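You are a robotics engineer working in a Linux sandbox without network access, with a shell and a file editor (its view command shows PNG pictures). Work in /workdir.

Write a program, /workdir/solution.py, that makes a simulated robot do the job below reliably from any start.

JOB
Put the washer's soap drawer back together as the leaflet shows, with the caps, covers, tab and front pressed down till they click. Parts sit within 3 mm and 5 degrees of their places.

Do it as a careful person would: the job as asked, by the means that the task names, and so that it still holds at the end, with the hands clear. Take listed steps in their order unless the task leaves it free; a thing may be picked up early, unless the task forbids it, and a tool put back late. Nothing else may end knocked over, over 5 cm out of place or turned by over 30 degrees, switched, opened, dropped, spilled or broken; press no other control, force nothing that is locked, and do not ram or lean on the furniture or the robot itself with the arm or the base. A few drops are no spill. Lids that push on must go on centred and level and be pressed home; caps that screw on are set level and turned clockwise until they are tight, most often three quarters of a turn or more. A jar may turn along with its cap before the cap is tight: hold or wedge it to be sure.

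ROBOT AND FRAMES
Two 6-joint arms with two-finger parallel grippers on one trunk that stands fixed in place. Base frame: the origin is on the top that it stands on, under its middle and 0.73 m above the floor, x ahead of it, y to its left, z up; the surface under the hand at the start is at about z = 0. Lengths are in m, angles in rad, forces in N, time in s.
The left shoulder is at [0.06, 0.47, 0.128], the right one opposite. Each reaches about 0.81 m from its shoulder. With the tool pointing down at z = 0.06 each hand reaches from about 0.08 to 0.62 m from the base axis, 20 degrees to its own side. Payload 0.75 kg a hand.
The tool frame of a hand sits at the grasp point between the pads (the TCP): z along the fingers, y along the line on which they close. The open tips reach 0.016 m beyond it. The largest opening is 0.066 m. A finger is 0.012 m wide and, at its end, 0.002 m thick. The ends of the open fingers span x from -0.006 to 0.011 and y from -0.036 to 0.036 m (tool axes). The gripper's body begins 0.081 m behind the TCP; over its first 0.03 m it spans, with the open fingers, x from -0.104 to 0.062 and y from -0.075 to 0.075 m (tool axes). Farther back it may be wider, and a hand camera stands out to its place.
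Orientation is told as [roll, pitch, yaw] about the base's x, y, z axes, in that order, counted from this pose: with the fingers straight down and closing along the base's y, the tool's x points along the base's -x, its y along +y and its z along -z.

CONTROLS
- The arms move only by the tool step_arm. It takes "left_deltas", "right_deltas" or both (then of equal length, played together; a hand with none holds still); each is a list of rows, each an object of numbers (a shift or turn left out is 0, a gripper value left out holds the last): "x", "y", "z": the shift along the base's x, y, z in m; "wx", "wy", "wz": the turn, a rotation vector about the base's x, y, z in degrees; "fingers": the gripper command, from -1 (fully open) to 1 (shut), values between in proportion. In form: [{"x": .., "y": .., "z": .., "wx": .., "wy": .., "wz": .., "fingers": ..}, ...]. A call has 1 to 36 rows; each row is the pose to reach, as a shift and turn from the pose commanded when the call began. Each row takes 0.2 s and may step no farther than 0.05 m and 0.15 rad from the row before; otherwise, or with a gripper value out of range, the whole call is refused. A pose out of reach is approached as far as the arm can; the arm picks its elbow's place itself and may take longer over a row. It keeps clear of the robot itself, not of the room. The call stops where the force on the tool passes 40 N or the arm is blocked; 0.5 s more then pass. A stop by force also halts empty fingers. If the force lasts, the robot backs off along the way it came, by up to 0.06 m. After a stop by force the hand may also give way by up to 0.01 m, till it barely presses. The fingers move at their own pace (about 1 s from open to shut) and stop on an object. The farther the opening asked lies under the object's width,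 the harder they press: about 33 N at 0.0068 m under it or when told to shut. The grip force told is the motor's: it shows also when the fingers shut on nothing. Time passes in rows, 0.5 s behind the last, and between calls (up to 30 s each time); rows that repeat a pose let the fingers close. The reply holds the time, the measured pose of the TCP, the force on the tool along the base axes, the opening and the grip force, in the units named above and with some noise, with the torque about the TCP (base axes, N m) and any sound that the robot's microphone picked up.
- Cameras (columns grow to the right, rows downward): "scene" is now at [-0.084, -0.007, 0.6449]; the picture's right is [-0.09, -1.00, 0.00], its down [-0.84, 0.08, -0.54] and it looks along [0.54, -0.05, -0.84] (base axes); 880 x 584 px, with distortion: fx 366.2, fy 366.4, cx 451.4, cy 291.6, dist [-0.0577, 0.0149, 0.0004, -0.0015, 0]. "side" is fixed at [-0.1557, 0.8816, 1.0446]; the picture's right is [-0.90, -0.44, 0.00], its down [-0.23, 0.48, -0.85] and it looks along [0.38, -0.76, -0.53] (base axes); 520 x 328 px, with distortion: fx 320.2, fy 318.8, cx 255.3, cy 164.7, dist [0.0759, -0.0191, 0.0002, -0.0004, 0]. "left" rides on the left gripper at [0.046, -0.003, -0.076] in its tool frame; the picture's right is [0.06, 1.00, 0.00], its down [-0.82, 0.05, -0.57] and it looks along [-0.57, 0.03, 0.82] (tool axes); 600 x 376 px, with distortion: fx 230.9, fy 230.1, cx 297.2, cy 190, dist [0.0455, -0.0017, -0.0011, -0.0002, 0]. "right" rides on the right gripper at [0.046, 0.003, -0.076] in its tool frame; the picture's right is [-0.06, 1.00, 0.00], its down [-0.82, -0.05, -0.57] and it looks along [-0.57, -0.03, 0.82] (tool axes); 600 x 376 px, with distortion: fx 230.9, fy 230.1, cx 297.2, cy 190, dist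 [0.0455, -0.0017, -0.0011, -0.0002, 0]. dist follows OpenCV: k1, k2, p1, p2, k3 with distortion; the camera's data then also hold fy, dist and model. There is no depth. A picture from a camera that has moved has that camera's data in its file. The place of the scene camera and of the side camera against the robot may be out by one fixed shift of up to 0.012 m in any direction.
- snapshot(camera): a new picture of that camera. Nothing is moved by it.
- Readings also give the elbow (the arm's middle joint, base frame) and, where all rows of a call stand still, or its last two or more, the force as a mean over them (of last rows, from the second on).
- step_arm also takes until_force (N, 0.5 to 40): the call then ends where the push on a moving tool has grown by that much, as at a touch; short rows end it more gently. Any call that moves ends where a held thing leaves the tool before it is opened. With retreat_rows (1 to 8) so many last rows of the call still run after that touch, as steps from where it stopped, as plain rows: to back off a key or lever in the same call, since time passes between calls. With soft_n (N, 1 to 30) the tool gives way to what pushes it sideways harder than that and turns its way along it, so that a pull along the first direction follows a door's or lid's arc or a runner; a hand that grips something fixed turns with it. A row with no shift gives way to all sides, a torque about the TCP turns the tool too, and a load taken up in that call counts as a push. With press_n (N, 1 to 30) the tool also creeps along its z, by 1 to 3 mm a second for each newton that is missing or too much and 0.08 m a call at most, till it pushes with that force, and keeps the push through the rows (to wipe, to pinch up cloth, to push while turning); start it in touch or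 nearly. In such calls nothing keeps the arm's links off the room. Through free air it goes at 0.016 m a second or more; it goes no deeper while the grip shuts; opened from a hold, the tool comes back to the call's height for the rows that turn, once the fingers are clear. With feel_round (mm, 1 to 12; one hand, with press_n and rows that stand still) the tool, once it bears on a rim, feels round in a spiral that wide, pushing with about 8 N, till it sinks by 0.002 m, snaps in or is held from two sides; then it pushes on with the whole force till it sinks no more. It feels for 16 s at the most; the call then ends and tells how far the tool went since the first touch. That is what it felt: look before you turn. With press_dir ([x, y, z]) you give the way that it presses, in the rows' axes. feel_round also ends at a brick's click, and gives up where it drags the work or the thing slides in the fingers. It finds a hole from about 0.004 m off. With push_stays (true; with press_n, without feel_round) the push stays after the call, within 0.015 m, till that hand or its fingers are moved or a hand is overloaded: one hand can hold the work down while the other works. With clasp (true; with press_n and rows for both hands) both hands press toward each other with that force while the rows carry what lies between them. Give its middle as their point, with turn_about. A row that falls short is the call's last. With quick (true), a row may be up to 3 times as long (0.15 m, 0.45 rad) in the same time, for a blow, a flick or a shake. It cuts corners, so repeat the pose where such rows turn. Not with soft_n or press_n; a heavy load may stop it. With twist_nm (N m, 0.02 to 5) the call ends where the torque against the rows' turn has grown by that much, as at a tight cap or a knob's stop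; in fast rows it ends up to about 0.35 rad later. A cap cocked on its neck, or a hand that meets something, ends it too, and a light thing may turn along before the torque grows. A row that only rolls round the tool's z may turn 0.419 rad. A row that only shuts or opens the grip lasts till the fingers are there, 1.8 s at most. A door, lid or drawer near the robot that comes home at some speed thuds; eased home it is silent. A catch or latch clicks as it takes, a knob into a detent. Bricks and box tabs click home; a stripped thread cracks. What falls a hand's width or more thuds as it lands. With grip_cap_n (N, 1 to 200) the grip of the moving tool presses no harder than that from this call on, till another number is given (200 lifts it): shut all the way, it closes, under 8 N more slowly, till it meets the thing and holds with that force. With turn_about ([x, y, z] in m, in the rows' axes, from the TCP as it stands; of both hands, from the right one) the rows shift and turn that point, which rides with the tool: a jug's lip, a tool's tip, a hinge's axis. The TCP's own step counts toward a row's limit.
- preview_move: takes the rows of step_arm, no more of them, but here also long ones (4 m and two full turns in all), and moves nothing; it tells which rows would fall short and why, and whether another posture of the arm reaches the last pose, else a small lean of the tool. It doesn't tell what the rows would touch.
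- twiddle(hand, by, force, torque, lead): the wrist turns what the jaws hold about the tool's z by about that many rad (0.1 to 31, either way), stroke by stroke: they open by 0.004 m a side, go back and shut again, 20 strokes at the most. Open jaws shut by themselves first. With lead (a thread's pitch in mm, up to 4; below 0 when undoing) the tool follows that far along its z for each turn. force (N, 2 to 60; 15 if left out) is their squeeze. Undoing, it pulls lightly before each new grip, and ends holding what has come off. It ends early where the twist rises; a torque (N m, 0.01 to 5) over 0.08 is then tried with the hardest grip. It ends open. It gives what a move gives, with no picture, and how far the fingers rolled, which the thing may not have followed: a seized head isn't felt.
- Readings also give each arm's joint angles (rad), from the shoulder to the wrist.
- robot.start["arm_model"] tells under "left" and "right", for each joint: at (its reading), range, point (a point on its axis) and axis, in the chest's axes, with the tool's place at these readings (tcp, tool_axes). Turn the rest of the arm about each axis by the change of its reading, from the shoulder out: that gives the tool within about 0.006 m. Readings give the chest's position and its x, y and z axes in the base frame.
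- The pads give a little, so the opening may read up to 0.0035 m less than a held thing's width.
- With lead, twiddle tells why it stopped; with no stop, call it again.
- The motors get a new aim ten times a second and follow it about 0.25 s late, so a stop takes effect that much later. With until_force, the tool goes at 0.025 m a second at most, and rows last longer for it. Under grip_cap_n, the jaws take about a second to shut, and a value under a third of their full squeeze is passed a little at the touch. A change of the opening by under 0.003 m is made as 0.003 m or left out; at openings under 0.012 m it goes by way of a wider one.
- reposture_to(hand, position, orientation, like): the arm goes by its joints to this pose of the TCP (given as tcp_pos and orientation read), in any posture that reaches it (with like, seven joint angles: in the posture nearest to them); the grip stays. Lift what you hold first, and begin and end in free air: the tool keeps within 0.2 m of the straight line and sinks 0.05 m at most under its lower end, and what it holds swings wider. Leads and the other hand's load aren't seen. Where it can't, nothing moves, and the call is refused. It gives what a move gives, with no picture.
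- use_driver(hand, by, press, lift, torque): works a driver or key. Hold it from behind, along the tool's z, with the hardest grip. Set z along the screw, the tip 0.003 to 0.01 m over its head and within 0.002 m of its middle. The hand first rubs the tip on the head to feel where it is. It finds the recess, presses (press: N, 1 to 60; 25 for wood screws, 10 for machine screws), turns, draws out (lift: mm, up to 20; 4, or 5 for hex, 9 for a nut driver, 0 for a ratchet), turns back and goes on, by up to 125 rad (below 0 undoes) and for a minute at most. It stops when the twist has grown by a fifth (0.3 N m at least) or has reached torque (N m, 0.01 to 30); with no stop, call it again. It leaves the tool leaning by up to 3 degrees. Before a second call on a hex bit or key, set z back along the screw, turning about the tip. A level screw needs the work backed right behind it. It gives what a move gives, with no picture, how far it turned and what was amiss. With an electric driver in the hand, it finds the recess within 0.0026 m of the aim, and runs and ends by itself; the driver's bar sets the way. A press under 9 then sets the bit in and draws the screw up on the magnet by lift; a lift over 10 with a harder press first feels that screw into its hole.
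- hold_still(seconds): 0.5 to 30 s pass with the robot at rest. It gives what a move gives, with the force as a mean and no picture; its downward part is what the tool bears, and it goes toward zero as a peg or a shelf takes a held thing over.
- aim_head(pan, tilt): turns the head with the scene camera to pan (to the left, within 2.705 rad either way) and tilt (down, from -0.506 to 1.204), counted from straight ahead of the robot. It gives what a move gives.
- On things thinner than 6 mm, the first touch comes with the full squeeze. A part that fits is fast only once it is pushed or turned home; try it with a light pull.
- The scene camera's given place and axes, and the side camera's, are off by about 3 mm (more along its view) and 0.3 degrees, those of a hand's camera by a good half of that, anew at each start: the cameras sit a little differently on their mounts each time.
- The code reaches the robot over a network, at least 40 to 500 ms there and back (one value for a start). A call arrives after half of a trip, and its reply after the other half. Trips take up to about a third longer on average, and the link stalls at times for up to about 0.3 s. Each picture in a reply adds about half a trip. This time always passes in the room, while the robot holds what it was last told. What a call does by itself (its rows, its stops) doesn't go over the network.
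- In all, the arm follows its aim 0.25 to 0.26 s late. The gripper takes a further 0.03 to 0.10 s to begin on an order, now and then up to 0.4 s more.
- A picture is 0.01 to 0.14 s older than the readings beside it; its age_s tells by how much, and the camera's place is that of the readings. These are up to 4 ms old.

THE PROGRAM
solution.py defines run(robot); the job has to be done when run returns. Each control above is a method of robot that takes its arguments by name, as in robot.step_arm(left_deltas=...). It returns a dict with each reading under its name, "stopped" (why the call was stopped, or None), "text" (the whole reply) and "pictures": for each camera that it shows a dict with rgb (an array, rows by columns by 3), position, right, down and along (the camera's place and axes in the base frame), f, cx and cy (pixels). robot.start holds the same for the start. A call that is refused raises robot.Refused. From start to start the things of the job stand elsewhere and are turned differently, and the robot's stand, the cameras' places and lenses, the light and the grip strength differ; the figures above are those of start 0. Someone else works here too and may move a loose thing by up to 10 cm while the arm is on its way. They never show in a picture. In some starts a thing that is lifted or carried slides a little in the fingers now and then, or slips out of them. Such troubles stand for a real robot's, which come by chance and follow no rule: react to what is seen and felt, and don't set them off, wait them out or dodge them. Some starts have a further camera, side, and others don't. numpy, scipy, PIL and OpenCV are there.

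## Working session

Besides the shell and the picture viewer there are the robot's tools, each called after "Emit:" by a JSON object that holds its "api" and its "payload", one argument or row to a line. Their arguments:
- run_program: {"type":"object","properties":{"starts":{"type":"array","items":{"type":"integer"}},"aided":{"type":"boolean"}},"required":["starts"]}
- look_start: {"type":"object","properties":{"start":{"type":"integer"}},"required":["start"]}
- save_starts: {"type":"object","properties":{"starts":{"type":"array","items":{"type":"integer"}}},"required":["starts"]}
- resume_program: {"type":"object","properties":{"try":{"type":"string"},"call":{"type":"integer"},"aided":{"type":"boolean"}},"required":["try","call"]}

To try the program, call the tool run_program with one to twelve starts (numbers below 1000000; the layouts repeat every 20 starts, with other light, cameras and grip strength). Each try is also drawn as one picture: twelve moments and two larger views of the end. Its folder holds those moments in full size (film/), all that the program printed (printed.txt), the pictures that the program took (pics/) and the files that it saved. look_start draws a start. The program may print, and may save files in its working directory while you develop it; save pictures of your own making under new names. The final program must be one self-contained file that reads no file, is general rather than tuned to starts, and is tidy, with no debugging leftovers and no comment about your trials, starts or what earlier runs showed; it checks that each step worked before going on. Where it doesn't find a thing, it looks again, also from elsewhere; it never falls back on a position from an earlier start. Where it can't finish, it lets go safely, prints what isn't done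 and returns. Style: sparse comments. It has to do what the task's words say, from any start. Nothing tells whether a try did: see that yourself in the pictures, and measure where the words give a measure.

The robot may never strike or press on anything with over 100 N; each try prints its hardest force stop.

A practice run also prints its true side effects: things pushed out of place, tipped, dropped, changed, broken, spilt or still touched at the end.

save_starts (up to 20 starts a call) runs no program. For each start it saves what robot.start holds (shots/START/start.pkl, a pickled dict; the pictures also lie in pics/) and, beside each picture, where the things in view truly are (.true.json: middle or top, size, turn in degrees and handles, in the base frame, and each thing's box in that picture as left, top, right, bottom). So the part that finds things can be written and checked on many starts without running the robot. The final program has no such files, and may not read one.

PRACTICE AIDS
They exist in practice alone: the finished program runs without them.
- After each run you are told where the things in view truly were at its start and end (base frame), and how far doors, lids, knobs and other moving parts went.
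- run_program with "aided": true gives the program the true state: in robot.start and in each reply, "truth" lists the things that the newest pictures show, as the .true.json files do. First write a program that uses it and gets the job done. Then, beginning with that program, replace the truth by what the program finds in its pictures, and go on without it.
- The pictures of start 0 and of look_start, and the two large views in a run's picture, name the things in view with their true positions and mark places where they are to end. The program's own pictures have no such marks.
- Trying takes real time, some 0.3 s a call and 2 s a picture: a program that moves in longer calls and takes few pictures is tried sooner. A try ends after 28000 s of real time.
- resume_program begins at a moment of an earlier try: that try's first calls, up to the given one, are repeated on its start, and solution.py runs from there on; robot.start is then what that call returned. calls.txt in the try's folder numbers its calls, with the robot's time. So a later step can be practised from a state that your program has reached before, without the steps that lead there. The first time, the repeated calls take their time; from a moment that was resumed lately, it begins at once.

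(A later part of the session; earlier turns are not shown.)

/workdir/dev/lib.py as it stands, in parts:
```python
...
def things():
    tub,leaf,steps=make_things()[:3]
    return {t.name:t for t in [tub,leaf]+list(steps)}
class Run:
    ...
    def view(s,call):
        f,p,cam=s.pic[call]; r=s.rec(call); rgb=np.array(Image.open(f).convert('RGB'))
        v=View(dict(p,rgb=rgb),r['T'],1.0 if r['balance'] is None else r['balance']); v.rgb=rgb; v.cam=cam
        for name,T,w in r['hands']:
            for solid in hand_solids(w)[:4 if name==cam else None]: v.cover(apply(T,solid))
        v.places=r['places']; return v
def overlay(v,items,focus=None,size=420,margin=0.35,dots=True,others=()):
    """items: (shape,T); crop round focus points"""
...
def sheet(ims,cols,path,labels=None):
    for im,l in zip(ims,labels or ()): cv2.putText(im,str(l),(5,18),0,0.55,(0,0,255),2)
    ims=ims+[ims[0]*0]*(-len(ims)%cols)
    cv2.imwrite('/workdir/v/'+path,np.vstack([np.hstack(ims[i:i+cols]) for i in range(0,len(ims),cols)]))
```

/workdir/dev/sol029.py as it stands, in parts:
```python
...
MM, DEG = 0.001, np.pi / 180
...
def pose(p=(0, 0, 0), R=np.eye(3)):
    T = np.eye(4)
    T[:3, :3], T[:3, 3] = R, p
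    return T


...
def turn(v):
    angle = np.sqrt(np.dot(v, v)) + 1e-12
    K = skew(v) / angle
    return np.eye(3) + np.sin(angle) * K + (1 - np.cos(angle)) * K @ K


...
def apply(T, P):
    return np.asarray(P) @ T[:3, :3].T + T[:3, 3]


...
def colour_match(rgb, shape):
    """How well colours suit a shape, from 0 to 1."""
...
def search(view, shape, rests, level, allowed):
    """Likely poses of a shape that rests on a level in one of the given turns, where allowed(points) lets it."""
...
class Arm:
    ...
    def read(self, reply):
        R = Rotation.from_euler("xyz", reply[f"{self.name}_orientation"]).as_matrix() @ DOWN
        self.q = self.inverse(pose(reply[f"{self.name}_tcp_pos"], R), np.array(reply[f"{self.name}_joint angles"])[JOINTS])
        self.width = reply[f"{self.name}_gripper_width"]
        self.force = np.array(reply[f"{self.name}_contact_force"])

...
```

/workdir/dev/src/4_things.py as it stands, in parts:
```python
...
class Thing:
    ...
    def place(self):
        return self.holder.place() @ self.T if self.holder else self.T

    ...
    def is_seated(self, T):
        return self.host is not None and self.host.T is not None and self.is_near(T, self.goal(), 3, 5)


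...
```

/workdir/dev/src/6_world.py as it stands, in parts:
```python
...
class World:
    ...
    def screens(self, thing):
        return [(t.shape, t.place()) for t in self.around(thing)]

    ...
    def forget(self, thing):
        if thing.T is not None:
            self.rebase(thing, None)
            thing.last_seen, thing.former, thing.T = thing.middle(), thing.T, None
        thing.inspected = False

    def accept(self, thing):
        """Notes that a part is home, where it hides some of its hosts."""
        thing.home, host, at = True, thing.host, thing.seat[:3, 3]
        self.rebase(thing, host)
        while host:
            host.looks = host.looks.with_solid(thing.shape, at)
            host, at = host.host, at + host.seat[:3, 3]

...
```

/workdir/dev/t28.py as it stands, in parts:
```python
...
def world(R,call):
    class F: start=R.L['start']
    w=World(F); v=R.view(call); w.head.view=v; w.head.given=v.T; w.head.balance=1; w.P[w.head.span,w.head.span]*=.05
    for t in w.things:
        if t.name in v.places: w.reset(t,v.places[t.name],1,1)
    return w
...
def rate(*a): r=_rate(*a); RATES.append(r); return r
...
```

View /workdir/runs/029_start2008/film.png

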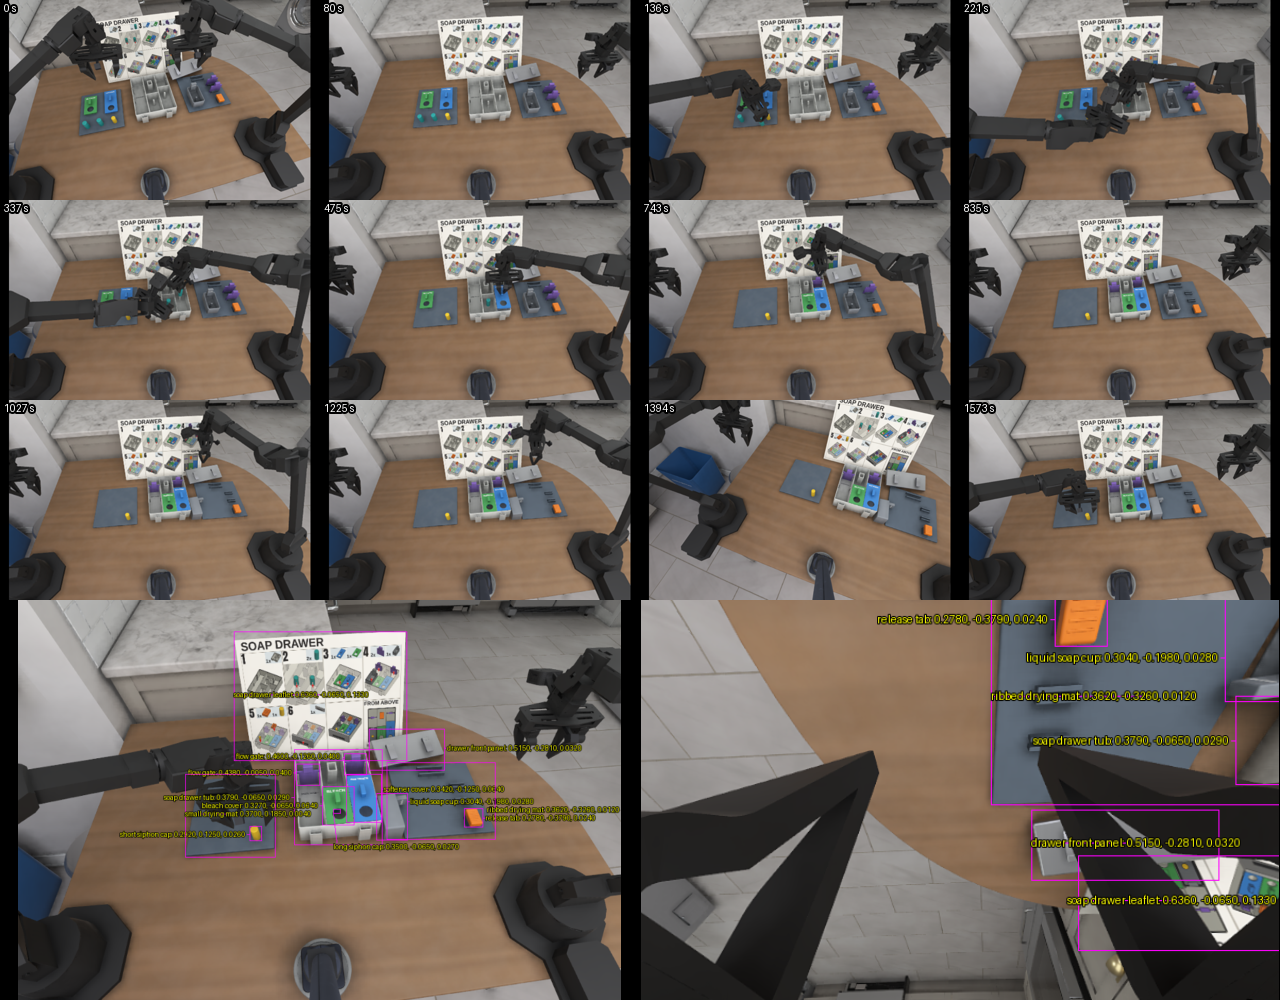

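```bash
cd /workdir; python3 dev/sumry.py 029 2008 | tr '|' '\n' | tail -50; tail -60 runs/029_start2008/debug.txt | cut -c1-200; cat dev/debug.py
```

```text
 37:! dropped 
 43:NOTE top True 1.0 
 51:bleach_cap:Lt 
 71:bleach_cap:Rs 
 92:PRESS bleach cap 
 104:snap 
 112:NOTE top True 1.0 
 120:softener_cap:Lt 
 138:softener_cap:Rs 
 159:PRESS softener cap 
 169:snap 
 187:softener_cover:Lt 
 205:softener_cover:Rs 
 206:stopped in row 4 (right hand): the held thing left the tool;  
 206:! the right hand was stopped on its way 
 218:softener_cover:Rs 
 233:snap 
 250:bleach_cover:Lt 
 251:NOTE DROP bleach cover [351.9 184.8  90.4] 
 253:! dropped 
 265:bleach_cover:Lt 
 282:bleach_cover:Rs 
 286:! the bleach cover has slid in the fingers 
 289:bleach_cover:Rs 
 308:snap 
 327:right_gate:Rs 
 369:left_gate:Rs(24) 
 412:liquid_cup:Rs 
 413:NOTE DROP liquid cup [ 320.1 -165.1  133.7] 
 415:! dropped 
 422:! the liquid cup is not where it was seen 
 425:nofind:scene 
 427:nofind:right* 
 431:nofind:scene 
 433:nofind:right 
 437:! the liquid cup is not where it was seen 
 439:nofind:scene 
 441:nofind:right* 
 445:nofind:scene 
 447:nofind:right* 
 451:nofind:scene** 
 457:nofind:right* 
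 461:nofind:left 
 463:nofind:right* 
 467:nofind:left 
 467:! the liquid cup is not in sight 
 467:MAKE_ROOM liquid cup 
 471:nofind:scene 
 473:Traceback (most recent call last): 
 473:END cpu 758.734517892
[471 1539s]   track scene tub ok 1286/0.83/302 1286/0.83/302  [380.9 -63.1  29.1] err [1.9 1.9 0.1]
[471 1539s]   track scene leaflet ok 140/0.98/43 140/0.98/43  [616.9 -58.3 132.3] 
[471 1539s]   track scene release tab ok 78/1.00/23 78/1.00/23  at [ 287.4 -384.5   17.1] up 1.00 yaw 179 err [ 9.4 -5.5 -6.9]
[471 1539s]   track scene short cap ok 52/1.00/16 52/1.00/16   err [ 2.6  2.9 -2.8]
[471 1539s]   track scene front panel ok 318/0.61/57 318/0.60/57  at [ 520.9 -277.7   35. ] up 0.47 yaw -165 err [5.9 3.3 3. ]
[471 1539s]   find FAILED scene liquid cup 42/1.00/9/-0.9 43/1.00/9/-0.9 42/1.00/7/-0.9 28/0.93/4/-0.9 cpu 758
[471 1539s] INSPECT short cap
[472 1573s]     move left 15 miss [-2.8 -0.2 -2.1] 0.7deg F [0.7 0.2 0.9] w 66.1 tcp [289.8 130.7  87.1]
[473 1573s]   track left tub FAIL 139/0.77/29 138/0.78/30  [380.9 -63.1  29.1] err [1.9 1.9 0.1]
[473 1573s]   track left short cap ok 52/1.00/16 52/1.00/16   err [ 0.8  1.5 -0.7]
[473 1573s]   find ok left short cap 49/1.00/15/1.0 47/1.00/14/1.0 51/0.37/0/-0.0 52/0.35/0/-0.0 cpu 759
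[473 1573s] Traceback (most recent call last):
  File "solution.py", line 1786, in work_on
    self.locate(thing)
    ~~~~~~~~~~~^^^^^^^
  File "solution.py", line 1569, in locate
    raise Blocked(f"the {thing.name} is not in sight")
<run_path>.Blocked: the liquid cup is not in sight

During handling of the above exception, another exception occurred:

Traceback (most recent call last):
  File "solution.py", line 1932, in run
    JOB = Job(REC); main(JOB)
                    ~~~~^^^^^
  File "solution.py", line 1968, in main
    with_drops(job, 3)
    ~~~~~~~~~~^^^^^^^^
  File "solution.py", line 1953, in with_drops
    only(job, ['cap', 'cover', 'gate', 'cup', 'tab', 'panel'])
    ~~~~^^^^^^^^^^^^^^^^^^^^^^^^^^^^^^^^^^^^^^^^^^^^^^^^^^^^^^
  File "solution.py", line 1924, in only
    try: job.work_on(thing, lambda: thing.home)
         ~~~~~~~~~~~^^^^^^^^^^^^^^^^^^^^^^^^^^^
  File "solution.py", line 1803, in work_on
    self.make_room(thing)
    ~~~~~~~~~~~~~~^^^^^^^
  File "solution.py", line 1880, in g
    r = f(*a, **k)
  File "solution.py", line 1775, in make_room
    self.work_on(other, lambda: not other.in_the_way)
    ~~~~~~~~~~~~^^^^^^^^^^^^^^^^^^^^^^^^^^^^^^^^^^^^^
  File "solution.py", line 1790, in work_on
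    self.pick(thing, self.approach(thing))
                     ~~~~~~~~~~~~~^^^^^^^
  File "solution.py", line 1575, in approach
    move = self.planner.plan(thing)
  File "solution.py", line 1880, in g
    r = f(*a, **k)
  File "solution.py", line 1351, in plan
    move = self.first_move(thing, thing.stands, False, thing.stands[0][2, 2])
  File "solution.py", line 1373, in first_move
    stances = np.array([thing.spun(T) for T in [thing.place()] + rests + [thing.goal() @ pose(short * Z)]])
                                                                          ~~~~~~~~~~^^
  File "solution.py", line 578, in goal
    return self.host.place() @ self.seat
           ~~~~~~~~~~~~~~~~~~^~~~~~~~~~~
ValueError: matmul: Input operand 0 does not have enough dimensions (has 0, gufunc core with signature (n?,k),(k,m?)->(n?,m?) requires 1)

[473 1573s] END cpu 758.734517892

# ======================================================== development only
import pickle, time, traceback, sys
np.set_printoptions(precision=1, suppress=True, linewidth=220)
LOG = dict(calls=[], views=[])
CFG = {}
class Recorder:
    def __init__(s, robot): s.robot, s.start, s.Refused, s.truth, s.t = robot, robot.start, robot.Refused, {}, 0; s.note(robot.start)
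    def note(s, r):
        s.t = r.get('t', s.t)
        if r.get('truth') and r.get('pictures'): s.truth = r['truth']
    def __getattr__(s, name):
        def call(**kw):
            r = getattr(s.robot, name)(**kw); s.note(r)
            LOG['calls'].append((name, kw, {k: ({c: {a: b for a, b in p.items() if a != 'rgb'} for c, p in v.items()} if k == 'pictures' else v) for k, v in r.items()}))
            extra = [l for l in r['text'].split('\n') if name != 'snapshot' and not l.startswith(('left_', 'right_', 'chest', 'head', 't:', 'stops so', 'truth')) and 'joints allow' not in l]
            if extra: say('  ROBOT', extra)
            return r
        return call
DBG = []
def say(*a):
    DBG.append(' '.join(map(str, (f'[{len(LOG["calls"])} {REC.t:.0f}s]', *a))))
    if CFG.get('replay'): print(DBG[-1])
    else: open('debug.txt', 'a').write(DBG[-1] + '\n')
KEY = {'tub': 'tub', 'leaflet': 'leaflet', 'liquid': 'cup', 'release': 'tab', 'front': 'panel', 'short': 'short', 'right': 'gate', 'left': 'gate'}
def truth_err(w, thing):
    tub = [t for t in REC.truth if 'tub' in t['name']]
    c = [t for t in REC.truth if KEY.get(thing.name.split()[0], 'long' if 'cap' in thing.name else thing.name) in t['name']]
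    if not c: return ''
    e = min((thing.middle() - t['centre'] for t in c), key=norm)
    return f'err {e * 1000}'
def rel(thing):
    if thing.host is None or thing.host.T is None or thing.T is None: return ''
    D = inv(thing.goal()) @ thing.place(); D = min(thing.spun(D), key=lambda T: norm(turn_of(T)))
    return f'seat {D[:3,3]*1000} {turn_of(D)/DEG}' if norm(D[:2, 3]) < 0.02 else f'at {thing.middle()*1000} up {thing.place()[2,2]:.2f} yaw {yaw_of(thing.place())/DEG:.0f}'
def wrap(cls, name, after=None, before=None):
    f = getattr(cls, name)
    def g(*a, **k):
        if before: before(*a, **k)
        r = f(*a, **k)
        if after: after(r, *a, **k)
        return r
    setattr(cls, name, g)
_fit = fit; FITS = []
def fit(*a, **k):
    r = _fit(*a, **k); FITS.append(r); return r
def after_track(r, w, eye, thing, lenient=False):
    view = eye.view
    a, b = FITS[0], FITS[-1]
    sd = np.sqrt(np.diag(w.P)[thing.span])
    say(' ', 'track', eye.name, thing.name, 'ok' if r else 'FAIL', f'{a.count}/{a.share:.2f}/{a.support:.0f} {b.count}/{b.share:.2f}/{b.support:.0f}', 'JUMP' if b.support > 1.1 * a.support + (1 if thing.shape.hue else 4) and b.share > GOOD else '', rel(thing) if thing.host else thing.middle() * 1000, truth_err(w, thing))
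    LOG['views'].append(dict(call=SNAP[0], cam=eye.name, T=view.T.copy(), thing=thing.name, ok=r, places={t.name: t.place() for t in w.things if t.T is not None}, hands=[(a.name, a.tool(), a.width) for a in w.arms], balance=eye.balance))
SNAP = [0]
def after_snap(r, w, eye): SNAP[0] = len(LOG['calls'])
wrap(World, 'track', after_track, lambda *a, **k: FITS.clear()); wrap(World, 'snap', after_snap)
wrap(World, 'find', lambda r, w, eye, thing, within=None: say('  find', 'ok' if r else 'FAILED', eye.name, thing.name, *[f'{f.count}/{f.share:.2f}/{f.score:.0f}/{f.T[2,2]:.1f}' for f in sorted(RATES, key=lambda f: -f.score)[:4]], f'cpu {time.process_time():.0f}'), lambda *a: RATES.clear())
RATES = []; wrap(World, 'rate', lambda r, *a: RATES.append(r))
def after_plan(m, p, thing):
    a, b = m.start @ inv(m.hold), m.goal @ inv(m.hold)
    say('PLAN', thing.name, m.arm.name, 'seat' if m.seats else 'table' if m.steady else 'rescue', 'held' if thing.holder else '', f'cost {lean(b)/DEG:.0f} pick yaw {m.arm.heading(a)[0]/DEG:.0f} lean {lean(a)/DEG:.0f}; goal yaw {m.arm.heading(b)[0]/DEG:.0f} lean {lean(b)/DEG:.0f} cpu {time.process_time():.0f}')
wrap(Planner, 'plan', after_plan)
def state(arm): return f'F {arm.force} w {arm.width*1000:.1f} ' + (rel(arm.held) if arm.held else f'tcp {arm.tool()[:3,3]*1000}')
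def after_follow(r, arm, poses, width=None):
    T = arm.tool(); e = T[:3, 3] - poses[-1][:3, 3]
    say('    move', arm.name, len(poses), 'miss', e * 1000, f'{norm(turn_of(inv(T) @ poses[-1]))/DEG:.1f}deg', state(arm))
wrap(Arm, 'follow', after_follow)
N0 = [0]
def mark(*a, **k): N0[0] = len(LOG['calls'])
wrap(Arm, 'settle', lambda r, arm, T, tol, point=PAD, way=None: say('    settle', arm.name, len(LOG['calls']) - N0[0], 'miss', (apply(arm.tool(), point) - apply(T, point)) * 1000, f'{norm(turn_of(inv(arm.tool()) @ T))/DEG:.1f}deg', state(arm)), mark)
wrap(Arm, 'slide', lambda r, arm, d, step=0: say('    slide', arm.name, d * 1000, state(arm)))
wrap(Arm, 'set_fingers', lambda r, arm, w: say('    fingers', arm.name, f'{w*1000:.0f} -> {arm.width*1000:.1f}'))
for n in ('pick', 'set_down', 'insert', 'press', 'inspect', 'confirm', 'make_room'):
    if hasattr(Job, n): wrap(Job, n, before=lambda j, thing, *a, n=n, **k: say(n.upper(), thing.name))
wrap(Job, 'overview', before=lambda j: say('OVERVIEW'))
wrap(World, 'accept', lambda r, w, t: say('HOME', t.name))
wrap(World, 'check_top', lambda r, w, v, t: say('NOTE top', t.top_known, f'{t.place()[2,2]:.1f}'))
wrap(Arm, 'press', lambda r, arm, most: say('    press', arm.name, len(LOG['calls']) - N0[0], [np.array(c[2][arm.name + '_contact_force']) for c in LOG['calls'][-3:-1] if c[0] == 'step_arm'], state(arm)), mark)
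wrap(Trouble, '__init__', lambda r, s, *a: 'could not be brought' in a[0] or say('TROUBLE', *a))
def main(job): job.run()
def only(job, names):
    job.survey()
    for thing in job.world.parts:
        if any(n in thing.name for n in names):
            try: job.work_on(thing, lambda: thing.home)
            except job.mishaps:
                say('GAVE UP', thing.name); print('GAVE UP', thing.name); job.finish()
    job.finish()
def run(robot):
    global REC, JOB
    REC = Recorder(robot); LOG['start'] = robot.start
    try:
        JOB = Job(REC); main(JOB)
    except Exception: say(traceback.format_exc()); print(traceback.format_exc()[-300:])
    finally:
        say('END cpu', time.process_time())
        if not CFG.get('replay'): pickle.dump(LOG, open('log.pkl', 'wb'))
```

```bash
cd /workdir; awk -F'[[ ]' '$2>=405 && $2<=468' runs/029_start2008/debug.txt | grep -v "move \|settle\|slide" | cut -c1-200; cat dev/lib.py dev/ov.py; cat dev/t38.py
```

```text
[407 858s]   track right liquid cup ok 213/0.89/46 213/0.90/46  at [ 321.7 -262.7   45.5] up 1.00 yaw -1 err [3.7 2.3 0.5]
[410 864s]     fingers right 0 -> 10.6
[412 866s]   track right liquid cup ok 189/0.86/39 189/0.85/39  at [ 316.9 -264.7   74.8] up 1.00 yaw -1 err [ 2.9  2.3 -0.2]
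[412 866s] PLAN liquid cup right seat held cost 8 pick yaw 89 lean 8; goal yaw 91 lean 8 cpu 112
[412 866s] INSERT liquid cup
[413 870s] NOTE DROP liquid cup [ 320.1 -165.1  133.7]
[414 871s]     fingers right 19 -> 18.6
[415 873s]     fingers right 0 -> 0.0
[415 873s] TROUBLE dropped
[415 873s] OVERVIEW
[417 878s]   track scene tub ok 1285/0.82/297 1286/0.82/297  [380.8 -62.9  29.2] err [1.8 2.1 0.2]
[417 878s]   track scene leaflet ok 141/0.97/43 141/0.97/43  [616.7 -58.3 132.3] 
[417 878s]   track scene release tab ok 79/0.99/23 79/0.99/23  at [ 287.8 -384.3   17.2] up 1.00 yaw 179 err [ 9.8 -5.3 -6.8]
[417 878s]   track scene short cap ok 52/1.00/16 52/1.00/16   err [ 2.6  3.1 -2.9]
[417 878s]   track scene front panel ok 318/0.61/57 318/0.61/58  at [ 521.5 -277.8   34.3] up 0.47 yaw -165 err [6.5 3.2 2.3]
[417 878s]   track scene liquid cup ok 199/0.74/41 201/0.73/41  at [ 436.6 -254.1   61.2] up -0.65 yaw 93 err [132.6 -56.1  33.2]
[417 878s]   find ok scene liquid cup 39/1.00/10/-0.8 43/1.00/9/-0.9 39/1.00/9/-0.8 36/1.00/9/-0.5 cpu 141
[417 878s] INSPECT liquid cup
[419 910s]   track right tub ok 286/0.84/66 284/0.84/66  [380.8 -63.1  29.2] err [1.8 1.9 0.2]
[419 910s]   track right liquid cup ok 166/0.89/40 166/0.89/40  at [ 522.  -238.7   64.8] up 0.70 yaw 78 err [218.  -40.7  36.8]
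[419 910s]   find ok right liquid cup 33/1.00/9/-0.8 91/0.84/9/0.7 33/1.00/8/-0.7 33/1.00/8/-0.8 cpu 174
[419 910s] PLAN liquid cup right table  cost 56 pick yaw 175 lean 20; goal yaw 225 lean 56 cpu 175
[422 949s]   track right liquid cup FAIL 141/0.16/6 139/0.14/6  at [ 522.  -238.7   64.8] up 0.70 yaw 78 err [218.  -40.7  36.8]
[422 949s] TROUBLE the liquid cup is not where it was seen
[422 949s] OVERVIEW
[425 959s]   track scene tub ok 1286/0.81/298 1286/0.81/298  [380.8 -63.1  29.2] err [1.8 1.9 0.2]
[425 959s]   track scene leaflet ok 141/0.97/43 141/0.97/43  [616.7 -58.4 132.3] 
[425 959s]   track scene release tab ok 78/1.00/23 78/1.00/23  at [ 287.5 -384.5   17.2] up 1.00 yaw 179 err [ 9.5 -5.5 -6.8]
[425 959s]   track scene short cap ok 52/1.00/16 52/1.00/16   err [ 2.6  2.9 -2.9]
[425 959s]   track scene front panel ok 318/0.60/56 318/0.61/57  at [ 521.2 -277.9   34.5] up 0.47 yaw -165 err [6.2 3.1 2.5]
[425 959s]   find FAILED scene liquid cup 40/1.00/10/-0.5 43/1.00/9/-0.9 42/0.98/8/-0.5 39/1.00/8/-1.0 cpu 206
[425 959s] INSPECT liquid cup
[427 993s]   track right tub FAIL 110/0.99/31 110/0.99/31  [380.8 -63.1  29.2] err [1.8 1.9 0.2]
[427 993s]   find FAILED right liquid cup 56/0.95/9/0.0 60/0.93/9/0.0 48/1.00/9/-0.7 48/1.00/8/-0.7 cpu 236
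[427 993s] INSPECT liquid cup
[429 1027s]   track right tub ok 422/0.86/96 421/0.86/97  [380.8 -63.1  29.2] err [1.8 1.9 0.2]
[429 1027s]   find FAILED right liquid cup 52/0.93/7/-0.1 43/0.93/7/-0.1 46/0.88/6/-0.6 32/0.90/5/-1.0 cpu 271
[429 1027s] OVERVIEW
[431 1062s]   track scene tub ok 1286/0.81/298 1286/0.82/298  [380.8 -63.1  29.2] err [1.8 1.9 0.2]
[431 1062s]   track scene leaflet ok 141/0.97/43 141/0.97/43  [616.7 -58.4 132.3] 
[431 1062s]   track scene release tab ok 78/1.00/23 78/1.00/23  at [ 287.4 -384.5   17.2] up 1.00 yaw 179 err [ 9.4 -5.5 -6.8]
[431 1062s]   track scene short cap ok 52/1.00/16 52/1.00/16   err [ 2.6  2.9 -2.8]
[431 1062s]   track scene front panel ok 318/0.60/56 318/0.59/56  at [ 521.1 -277.9   34.7] up 0.47 yaw -165 err [6.1 3.1 2.7]
[431 1062s]   find FAILED scene liquid cup 40/1.00/10/-0.8 39/1.00/10/-0.5 43/1.00/9/-0.9 40/1.00/9/-0.8 cpu 304
[431 1062s] INSPECT liquid cup
[433 1095s]   track right tub FAIL 111/0.98/31 111/0.99/32  [380.8 -63.1  29.2] err [1.8 1.9 0.2]
[433 1095s]   find FAILED right liquid cup 59/0.96/10/0.0 48/1.00/9/-0.7 48/1.00/8/-0.7 64/0.89/8/0.0 cpu 343
[433 1095s] INSPECT liquid cup
[435 1130s]   track right tub ok 424/0.85/97 424/0.85/97  [380.8 -63.2  29.2] err [1.8 1.8 0.2]
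[435 1130s]   track right liquid cup ok 128/0.83/34 128/0.83/34  at [ 480.3 -271.7   85.3] up -0.13 yaw 108 err [176.3 -73.7  57.3]
[435 1130s]   find ok right liquid cup 54/0.93/8/-0.1 48/0.89/7/-0.6 31/0.94/6/-0.9 47/0.89/6/-0.1 cpu 367
[435 1130s] PLAN liquid cup right table  cost 6 pick yaw 12 lean 6; goal yaw 90 lean 6 cpu 368
[437 1159s]   track right liquid cup FAIL 69/0.14/2 68/0.28/4  at [ 480.3 -271.7   85.3] up -0.13 yaw 108 err [176.3 -73.7  57.3]
[437 1159s] TROUBLE the liquid cup is not where it was seen
[437 1159s] OVERVIEW
[439 1163s]   track scene tub ok 1286/0.81/298 1286/0.82/299  [380.8 -63.2  29.2] err [1.8 1.8 0.2]
[439 1163s]   track scene leaflet ok 141/0.97/43 140/0.98/43  [616.8 -58.5 132.3] 
[439 1163s]   track scene release tab ok 78/1.00/23 78/1.00/23  at [ 287.3 -384.5   17.2] up 1.00 yaw 179 err [ 9.3 -5.5 -6.8]
[439 1163s]   track scene short cap ok 52/1.00/16 52/1.00/16   err [ 2.6  2.8 -2.8]
[439 1163s]   track scene front panel ok 318/0.61/57 318/0.63/59  at [ 521.  -277.9   34.8] up 0.47 yaw -165 err [6.  3.1 2.8]
[439 1163s]   find FAILED scene liquid cup 39/1.00/10/-0.5 42/1.00/9/-0.9 44/1.00/8/-1.0 39/1.00/8/-1.0 cpu 392
[439 1163s] INSPECT liquid cup
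[441 1190s]   track right tub ok 266/0.94/67 266/0.95/68  [380.9 -63.2  29.2] err [1.9 1.8 0.2]
[441 1190s]   find FAILED right liquid cup 48/0.99/9/-0.9 33/1.00/9/-0.8 33/1.00/9/-0.8 33/1.00/9/-0.8 cpu 423
[441 1190s] INSPECT liquid cup
[443 1225s]   track right tub ok 581/0.85/139 585/0.85/140  [380.9 -63.2  29.2] err [1.9 1.8 0.2]
[443 1225s]   find FAILED right liquid cup 202/0.90/24/0.0 202/0.91/24/0.0 71/0.89/8/0.1 47/0.92/7/-0.7 cpu 470
[443 1225s] OVERVIEW
[445 1259s]   track scene tub ok 1286/0.81/297 1286/0.82/298  [380.9 -63.2  29.2] err [1.9 1.8 0.2]
[445 1259s]   track scene leaflet ok 140/0.98/43 140/0.98/43  [616.8 -58.5 132.3] 
[445 1259s]   track scene release tab ok 78/1.00/23 78/1.00/23  at [ 287.2 -384.6   17.2] up 1.00 yaw 179 err [ 9.2 -5.6 -6.8]
[445 1259s]   track scene short cap ok 52/1.00/16 52/1.00/16   err [ 2.6  2.8 -2.8]
[445 1259s]   track scene front panel ok 318/0.63/58 318/0.62/59  at [ 520.9 -277.9   34.9] up 0.47 yaw -165 err [5.9 3.1 2.9]
[445 1259s]   find FAILED scene liquid cup 40/1.00/10/-0.5 43/1.00/9/-0.9 39/1.00/8/-1.0 41/0.98/8/-0.5 cpu 503
[445 1259s] INSPECT liquid cup
[447 1292s]   track right tub ok 255/0.94/65 256/0.95/65  [380.9 -63.2  29.2] err [1.9 1.8 0.2]
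[447 1292s]   find FAILED right liquid cup 35/1.00/9/-0.7 34/1.00/9/-0.8 34/1.00/9/-0.7 35/1.00/9/-0.7 cpu 538
[447 1292s] INSPECT liquid cup
[449 1327s]   track right tub ok 583/0.84/137 590/0.84/138  [380.9 -63.2  29.2] err [1.9 1.8 0.2]
[449 1327s]   find FAILED right liquid cup 188/0.92/24/0.0 193/0.91/23/0.0 49/0.90/7/-0.7 33/0.96/6/-1.0 cpu 585
[451 1361s]   find FAILED scene liquid cup 43/1.00/9/-0.9 44/1.00/9/-0.9 42/1.00/7/-0.9 42/0.86/4/-1.0 cpu 615
[453 1393s]   find FAILED scene liquid cup 45/1.00/12/-0.9 43/1.00/10/-0.9 44/1.00/9/-0.9 42/0.98/8/-0.9 cpu 642
[455 1422s]   find FAILED scene liquid cup 45/1.00/8/-0.9 46/1.00/6/-0.9 38/0.89/4/0.0 44/1.00/4/-0.9 cpu 664
[455 1422s] INSPECT liquid cup
[457 1449s]   track right tub ok 761/0.79/156 760/0.79/157  [380.9 -63.2  29.2] err [1.9 1.8 0.2]
[457 1449s]   find FAILED right liquid cup 33/0.85/3/-0.9 33/0.70/1/-0.9 33/0.65/1/-0.9 33/0.63/1/-0.9 cpu 682
[457 1449s] INSPECT liquid cup
[459 1470s]   track right tub FAIL 88/0.73/16 90/0.83/18  [380.9 -63.2  29.2] err [1.9 1.8 0.2]
[459 1470s]   find FAILED right liquid cup 189/0.52/2/1.0 157/0.48/1/1.0 17/0.64/1/-0.0 17/0.61/1/-0.0 cpu 694
[459 1470s] INSPECT liquid cup
[461 1485s]   track left tub ok 257/0.85/65 256/0.89/65  [380.8 -63.1  29.1] err [1.8 1.9 0.1]
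[461 1485s]   find FAILED left liquid cup 36/0.82/4/-0.9 39/0.81/4/-0.9 39/0.83/4/-1.0 36/0.82/3/-0.9 cpu 705
[461 1485s] INSPECT liquid cup
[463 1500s]   track right tub ok 1069/0.69/189 1065/0.68/191  [380.9 -63.   29.1] err [1.9 2.  0.1]
[463 1500s]   find FAILED right liquid cup 17/0.99/3/-0.9 17/0.98/2/-0.9 17/0.99/2/-0.9 17/0.95/2/-0.9 cpu 713
[463 1500s] INSPECT liquid cup
[465 1512s]   track right tub FAIL 38/0.00/0 38/0.11/2  [380.9 -63.   29.1] err [1.9 2.  0.1]
[465 1512s]   find FAILED right liquid cup 33/0.70/2/-0.1 32/0.69/2/-0.0 35/0.65/2/0.0 35/0.62/2/-0.0 cpu 722
[465 1512s] INSPECT liquid cup
[467 1524s]   track left tub ok 273/0.72/53 279/0.73/54  [380.9 -63.   29.1] err [1.9 2.  0.1]
[467 1524s]   find FAILED left liquid cup 31/0.72/2/-0.0 31/0.73/2/-0.0 31/0.70/2/-0.0 33/0.70/2/-0.0 cpu 729
[467 1524s] TROUBLE the liquid cup is not in sight
[467 1524s] MAKE_ROOM liquid cup
[467 1524s] OVERVIEW
# load current program + helpers to replay logged views
import sys,pickle,glob,json,os
exec(''.join(open(f).read() for f in sorted(glob.glob('/workdir/dev/src/[1-9]_*.py'))))
from PIL import Image
np.set_printoptions(precision=2,suppress=True,linewidth=200)
def things():
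    tub,leaf,steps=make_things()[:3]
    return {t.name:t for t in [tub,leaf]+list(steps)}
class Run:
    def __init__(s,name):
        s.dir='/workdir/runs/'+name; s.L=pickle.load(open(s.dir+'/log.pkl','rb')); s.calls=s.L['calls']
        files=sorted((f for f in glob.glob(s.dir+'/pics/*.png') if not os.path.basename(f).startswith('000')),key=lambda f:int(os.path.basename(f).split('_')[0]))
        s.pic={}; k=0
        for i,c in enumerate(s.calls):
            for cam in c[2].get('pictures') or {}:
                assert cam in files[k],(i,cam,files[k]); s.pic[i+1]=(files[k],c[2]['pictures'][cam],cam); k+=1
    def rec(s,call): return [v for v in s.L['views'] if v['call']==call][-1]
    def view(s,call):
        f,p,cam=s.pic[call]; r=s.rec(call); rgb=np.array(Image.open(f).convert('RGB'))
        v=View(dict(p,rgb=rgb),r['T'],1.0 if r['balance'] is None else r['balance']); v.rgb=rgb; v.cam=cam
        for name,T,w in r['hands']:
            for solid in hand_solids(w)[:4 if name==cam else None]: v.cover(apply(T,solid))
        v.places=r['places']; return v
def overlay(v,items,focus=None,size=420,margin=0.35,dots=True,others=()):
    """items: (shape,T); crop round focus points"""
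    uv=v.pixels(focus if focus is not None else apply(items[0][1],items[0][0].points)); lo,hi=uv.min(0),uv.max(0); c=(lo+hi)/2; h=max(hi-lo)*(0.5+margin); k=size/(2*h)
    M=np.array([[k,0,-k*(c[0]-h)],[0,k,-k*(c[1]-h)]]); im=cv2.warpAffine(v.rgb[...,::-1].copy(),M,(size,size),flags=cv2.INTER_CUBIC)
    for shape,T in items if dots else ():
        uv,n,o,t,J=trace(v,shape,T,[i for i in list(items)+list(others) if i[1] is not T])
        if not len(uv): continue
        at,w=edge_candidates(v,shape,uv,n,o,t,3); hit=((abs(at)<1)&(w>0.1)).any(1)
        for p,g in zip(uv@M[:,:2].T+M[:,2],hit): cv2.circle(im,(int(p[0]*16),int(p[1]*16)),18,(0,255,0) if g else (0,0,255),-1,cv2.LINE_AA,4)
    return im if v.cam=='scene' else cv2.rotate(im,cv2.ROTATE_180)
def sheet(ims,cols,path,labels=None):
    for im,l in zip(ims,labels or ()): cv2.putText(im,str(l),(5,18),0,0.55,(0,0,255),2)
    ims=ims+[ims[0]*0]*(-len(ims)%cols)
    cv2.imwrite('/workdir/v/'+path,np.vstack([np.hstack(ims[i:i+cols]) for i in range(0,len(ims),cols)]))
# ov.py RUN_startS thing call[-] ... ('-' = no dots) -> v/ov.png
exec(open('/workdir/dev/lib.py').read())
Th=things(); ims=[]; labs=[]
for a in sys.argv[1:]:
    if 'start' in a: R=Run(a); continue
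    if not a[0].isdigit(): name=[n for n in Th if a in n][0]; continue
    v=R.view(int(a.rstrip('-'))); items=[(Th[name].shape,v.places[name])]
    ims.append(overlay(v,items,dots=not a.endswith('-'),others=[(Th[n].shape,T) for n,T in v.places.items() if n!=name],size=400,margin=0.2)); labs.append(a)
sheet(ims,min(4,len(ims)),'ov.png',labs)
# regression of find: t38.py PROGRAM(.py or src) head|hand
import sys,pickle,glob,time,json,re,os
A=sys.argv[1:]; sys.argv=sys.argv[:1]; __name__='x'
exec(open('/workdir/dev/t28.py').read())
if A[0]!='src': exec(open(A[0]).read().split('# ======')[0])
KEY = {'tub': 'tub', 'leaflet': 'leaflet', 'liquid': 'cup', 'release': 'tab', 'front': 'panel', 'short': 'short', 'right': 'gate', 'left': 'gate'}
def cmp(t,tr):
    c=[x for x in tr if KEY.get(t.name.split()[0],'long' if 'cap' in t.name else t.name) in x['name']]
    if t.T is None: return 'NONE'
    x=min(c,key=lambda x:norm(t.middle()-x['centre'])); e=norm(t.middle()-x['centre']); tilt=np.degrees(np.arccos(np.clip(t.T[2,2],-1,1)))
    if t.round: tilt=min(tilt,180-tilt)
    return f'e{e*1000:.0f} tilt {tilt:.0f}/{x.get("tilt",0)}' if (e>(.025 if A[1]=='head' else .012) or abs(tilt-x.get('tilt',0))>8) and t.name!='leaflet' else ''
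if A[1]=='head':
  for n in range(20):
    class F:
        start=pickle.load(open(f'/workdir/shots/{n}/start.pkl','rb'))
        def snapshot(camera): return dict(pictures={camera:F.start['pictures'][camera]})
    tr=[x for x in json.load(open(f'/workdir/shots/{n}/pics/000_scene.true.json')).values() if isinstance(x,list)][0]
    w=World(F); h=w.head; w.snap(h); w.find(h,w.tub); w.snap(h)
    for t in sorted(w.things[1:], key=lambda t: (t is not w.leaflet, not t.shape.hue)): w.find(h,t)
    print(n,[(t.name,cmp(t,tr)) for t in w.things if cmp(t,tr)],end='; ',flush=True)
else:
  for d in sorted(glob.glob(f'/workdir/runs/{A[2]}_start*')):
    R=Run(os.path.basename(d)); out=[]; n=0
    for call,cam,name in re.findall(r'\[(\d+) \d+s\]   find ok (left|right) (\w+ \w+)',open(d+'/debug.txt').read()):
        call=int(call); hc=max(v['call'] for v in R.L['views'] if v['cam']=='scene' and v['call']<call)
        w=world(R,hc); t=[t for t in w.parts if t.name==name][0]; w.tub.T=R.rec(call)['places']['tub']
        for p in w.parts:
            if p is not t and p.T is not None and p.is_seated(p.place()): w.accept(p)
        w.forget(t); w.find(hand(w,R,call),t,0.135+0.4*max(t.shape.size)); r=cmp(t,R.calls[call-1][2]['truth']); n+=1
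        if r: out.append((call,name,r))
    print(d[-7:],n,out,end='; ',flush=True)
print('cpu',time.process_time())
```

```bash
cd /workdir; cat dev/t28.py; cat > dev/t56.py <<'E'
exec(open('/workdir/dev/lib.py').read())
R=Run('029_start2008'); Th=things()
ims=[]
for c in (417,457,463):
    v=R.view(c)
    P=np.array([[0.25,-0.12,0],[0.25,-0.3,0],[0.42,-0.12,0.06],[0.42,-0.3,0.06]])
    ims.append(overlay(v,[],focus=P,size=520,margin=0.1))
sheet(ims,3,'ov.png',[417,457,463])
print([t for t in R.calls[416][2]['truth'] if 'cup' in t['name']])
E
python3 dev/t56.py
```

```text
# replay find on logged views:  RUN head_call [hand_call] thing...
import time,cProfile,pstats
exec(open('/workdir/dev/lib.py').read())
def world(R,call):
    class F: start=R.L['start']
    w=World(F); v=R.view(call); w.head.view=v; w.head.given=v.T; w.head.balance=1; w.P[w.head.span,w.head.span]*=.05
    for t in w.things:
        if t.name in v.places: w.reset(t,v.places[t.name],1,1)
    return w
_rate=World.rate; RATES=[]
def rate(*a): r=_rate(*a); RATES.append(r); return r
World.rate=rate
def hand(w,R,call):
    v=R.view(call); a=[a for a in w.arms if a.name==v.cam][0]; a.view=v; a.camera=lambda: v.T; a.balance=1; w.P[a.span,a.span]*=.001; return a
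def tryfind(w,eye,name,within=9):
    t=[t for t in w.things if name in t.name][0]; old=t.middle(); w.forget(t); RATES.clear(); c=time.process_time(); ok=w.find(eye,t,within)
    print(f'  {eye.name} {t.name} {ok} moved {norm(t.middle()-old)*1000:.0f}',f'up {t.T[2,2]:.2f} seated {t.is_seated(t.T)}' if ok else '',*[f'{f.count}/{f.share:.2f}/{f.score:.0f}/{f.T[2,2]:.1f}' for f in sorted(RATES,key=lambda f:-f.score)[:5]],f'cpu {time.process_time()-c:.1f}',flush=True)
    return t
if __name__=='__main__' and len(sys.argv)==1:
  for run,h,c,name in (('013_start2',522,524,'panel'),('013_start2',537,539,'panel'),('013_start8',513,515,'panel'),('013_start8',519,521,'panel'),('013_start2',152,154,'softener cover'),('013_start4',437,439,'panel'),('013_start7',452,454,'panel')):
    R=Run(run); w=world(R,h); print(run,h)
    if 'panel' in name: w.forget([t for t in w.parts if 'cup' in t.name][0])
    tryfind(w,w.head,name); tryfind(w,hand(w,R,c),name,.2)
  tryfind(w,w.head,'leaflet')
[{'name': 'liquid soap cup', 'centre': [0.304, -0.198, 0.028], 'size': [0.056, 0.095, 0.074], 'yaw': -88.0, 'tilt': 88, 'foot_top_z': [-0.001, 0.057]}]
```

View /workdir/v/ov.png

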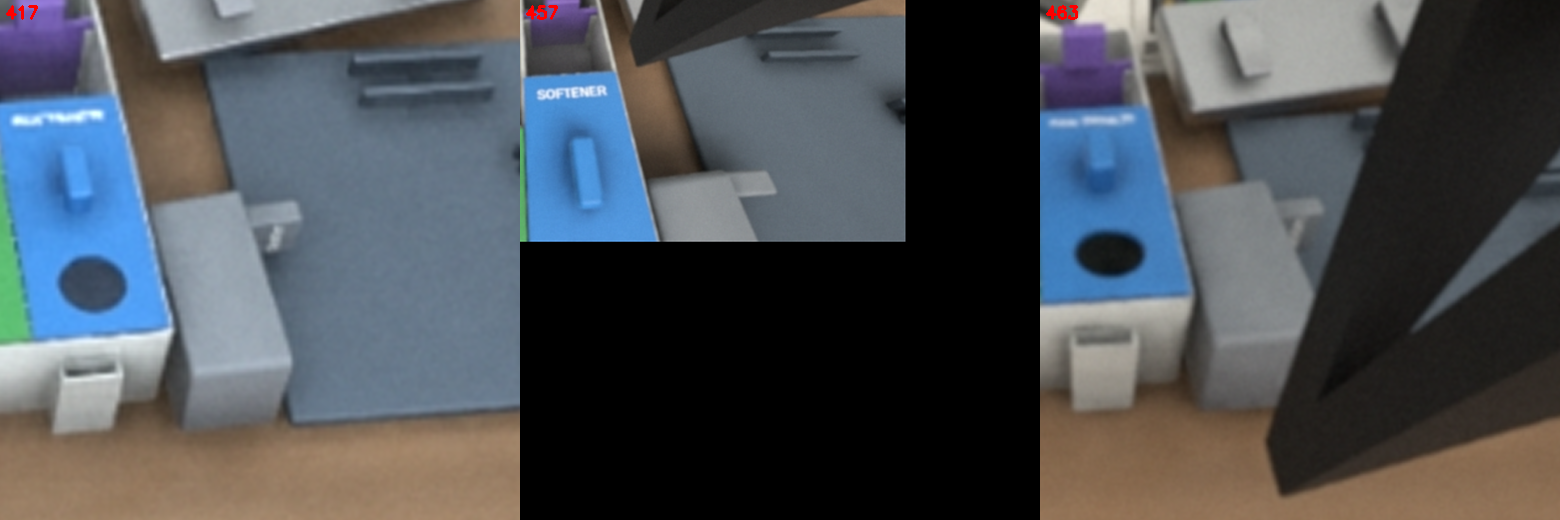

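```bash
cd /workdir; cat > dev/t57.py <<'E'
import sys; sys.argv=sys.argv[:1]; __name__='x'
exec(open('/workdir/dev/t28.py').read())
R=Run('029_start2008')
w=world(R,417)
for p in w.parts:
    if p.T is not None and 'cup' not in p.name and p.is_seated(p.place()): w.accept(p)
cup=[t for t in w.parts if 'cup' in t.name][0]; w.forget(cup)
best=None
for Rr in cup.stands:
  for yaw in (0,180):
    Rm=turn(yaw*DEG*Z)@Rr; T=pose(np.array([.304,-.198,.028])-Rm@cup.shape.centre,Rm)
    f=w.rate(w.head,cup,T,1.5); print(np.round(Rm[:,2],1),np.round(Rm[:,0],1),f.count,round(f.share,2),round(f.support,1),round(f.score,1))
    if best is None or f.score>best.score: best=f
v=w.head.view
ims=[overlay(v,[(cup.shape,best.T)],others=w.screens(cup),size=500)]
print('best', apply(best.T,cup.shape.centre), cup.shape.centre)
allowed=lambda P:(abs(P[:, :2] - (0.38, 0)) < (0.34, 0.6)).all(1)
for T in search(v,cup.looks,cup.stands[1:],0.005,allowed): print(apply(T,cup.shape.centre),T[:3,2])
ims.append(cv2.resize(np.uint8(colour_match(v.image,cup.shape)*255),None,fx=1,fy=1)[100:600,250:750,None].repeat(3,2))
ims[1]=cv2.resize(ims[1],(500,500))
sheet(ims,2,'ov.png')
print([c for c in R.pic if R.pic[c][2]=='scene'])
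E
python3 dev/t57.py
```

```text
[0. 0. 1.] [1. 0. 0.] 149 0.23 11.5 0.0
[0. 0. 1.] [-1. -0.  0.] 149 0.29 13.3 0.1
[ 0. -1.  0.] [1. 0. 0.] 49 0.96 13.1 10.7
[-0.  1.  0.] [-1. -0.  0.] 95 0.53 12.7 0.6
[0. 1. 0.] [1. 0. 0.] 107 0.47 14.4 0.4
[ 0. -1.  0.] [-1. -0.  0.] 49 0.61 8.5 1.1
[1. 0. 0.] [ 0.  0. -1.] 28 0.18 2.1 0.0
[-1. -0.  0.] [-0. -0. -1.] 115 0.19 6.6 0.0
[-1.  0.  0.] [0. 0. 1.] 104 0.3 8.3 0.0
[1. 0. 0.] [-0. -0.  1.] 38 0.37 4.2 0.1
best [ 0.31 -0.2   0.03] [0.   0.   0.04]
[ 0.6  -0.21  0.05] [1. 0. 0.]
[ 0.6  -0.21  0.05] [0.99 0.13 0.  ]
[ 0.6  -0.21  0.05] [ 0.99 -0.13  0.  ]
[ 0.36 -0.    0.05] [1. 0. 0.]
[ 0.6  -0.23  0.05] [ 0.97 -0.26  0.  ]
[ 0.38 -0.26  0.05] [ 0.97 -0.26  0.  ]
[4, 22, 39, 108, 173, 208, 240, 255, 315, 357, 400, 417, 425, 431, 439, 445, 451, 453, 455, 471]
```

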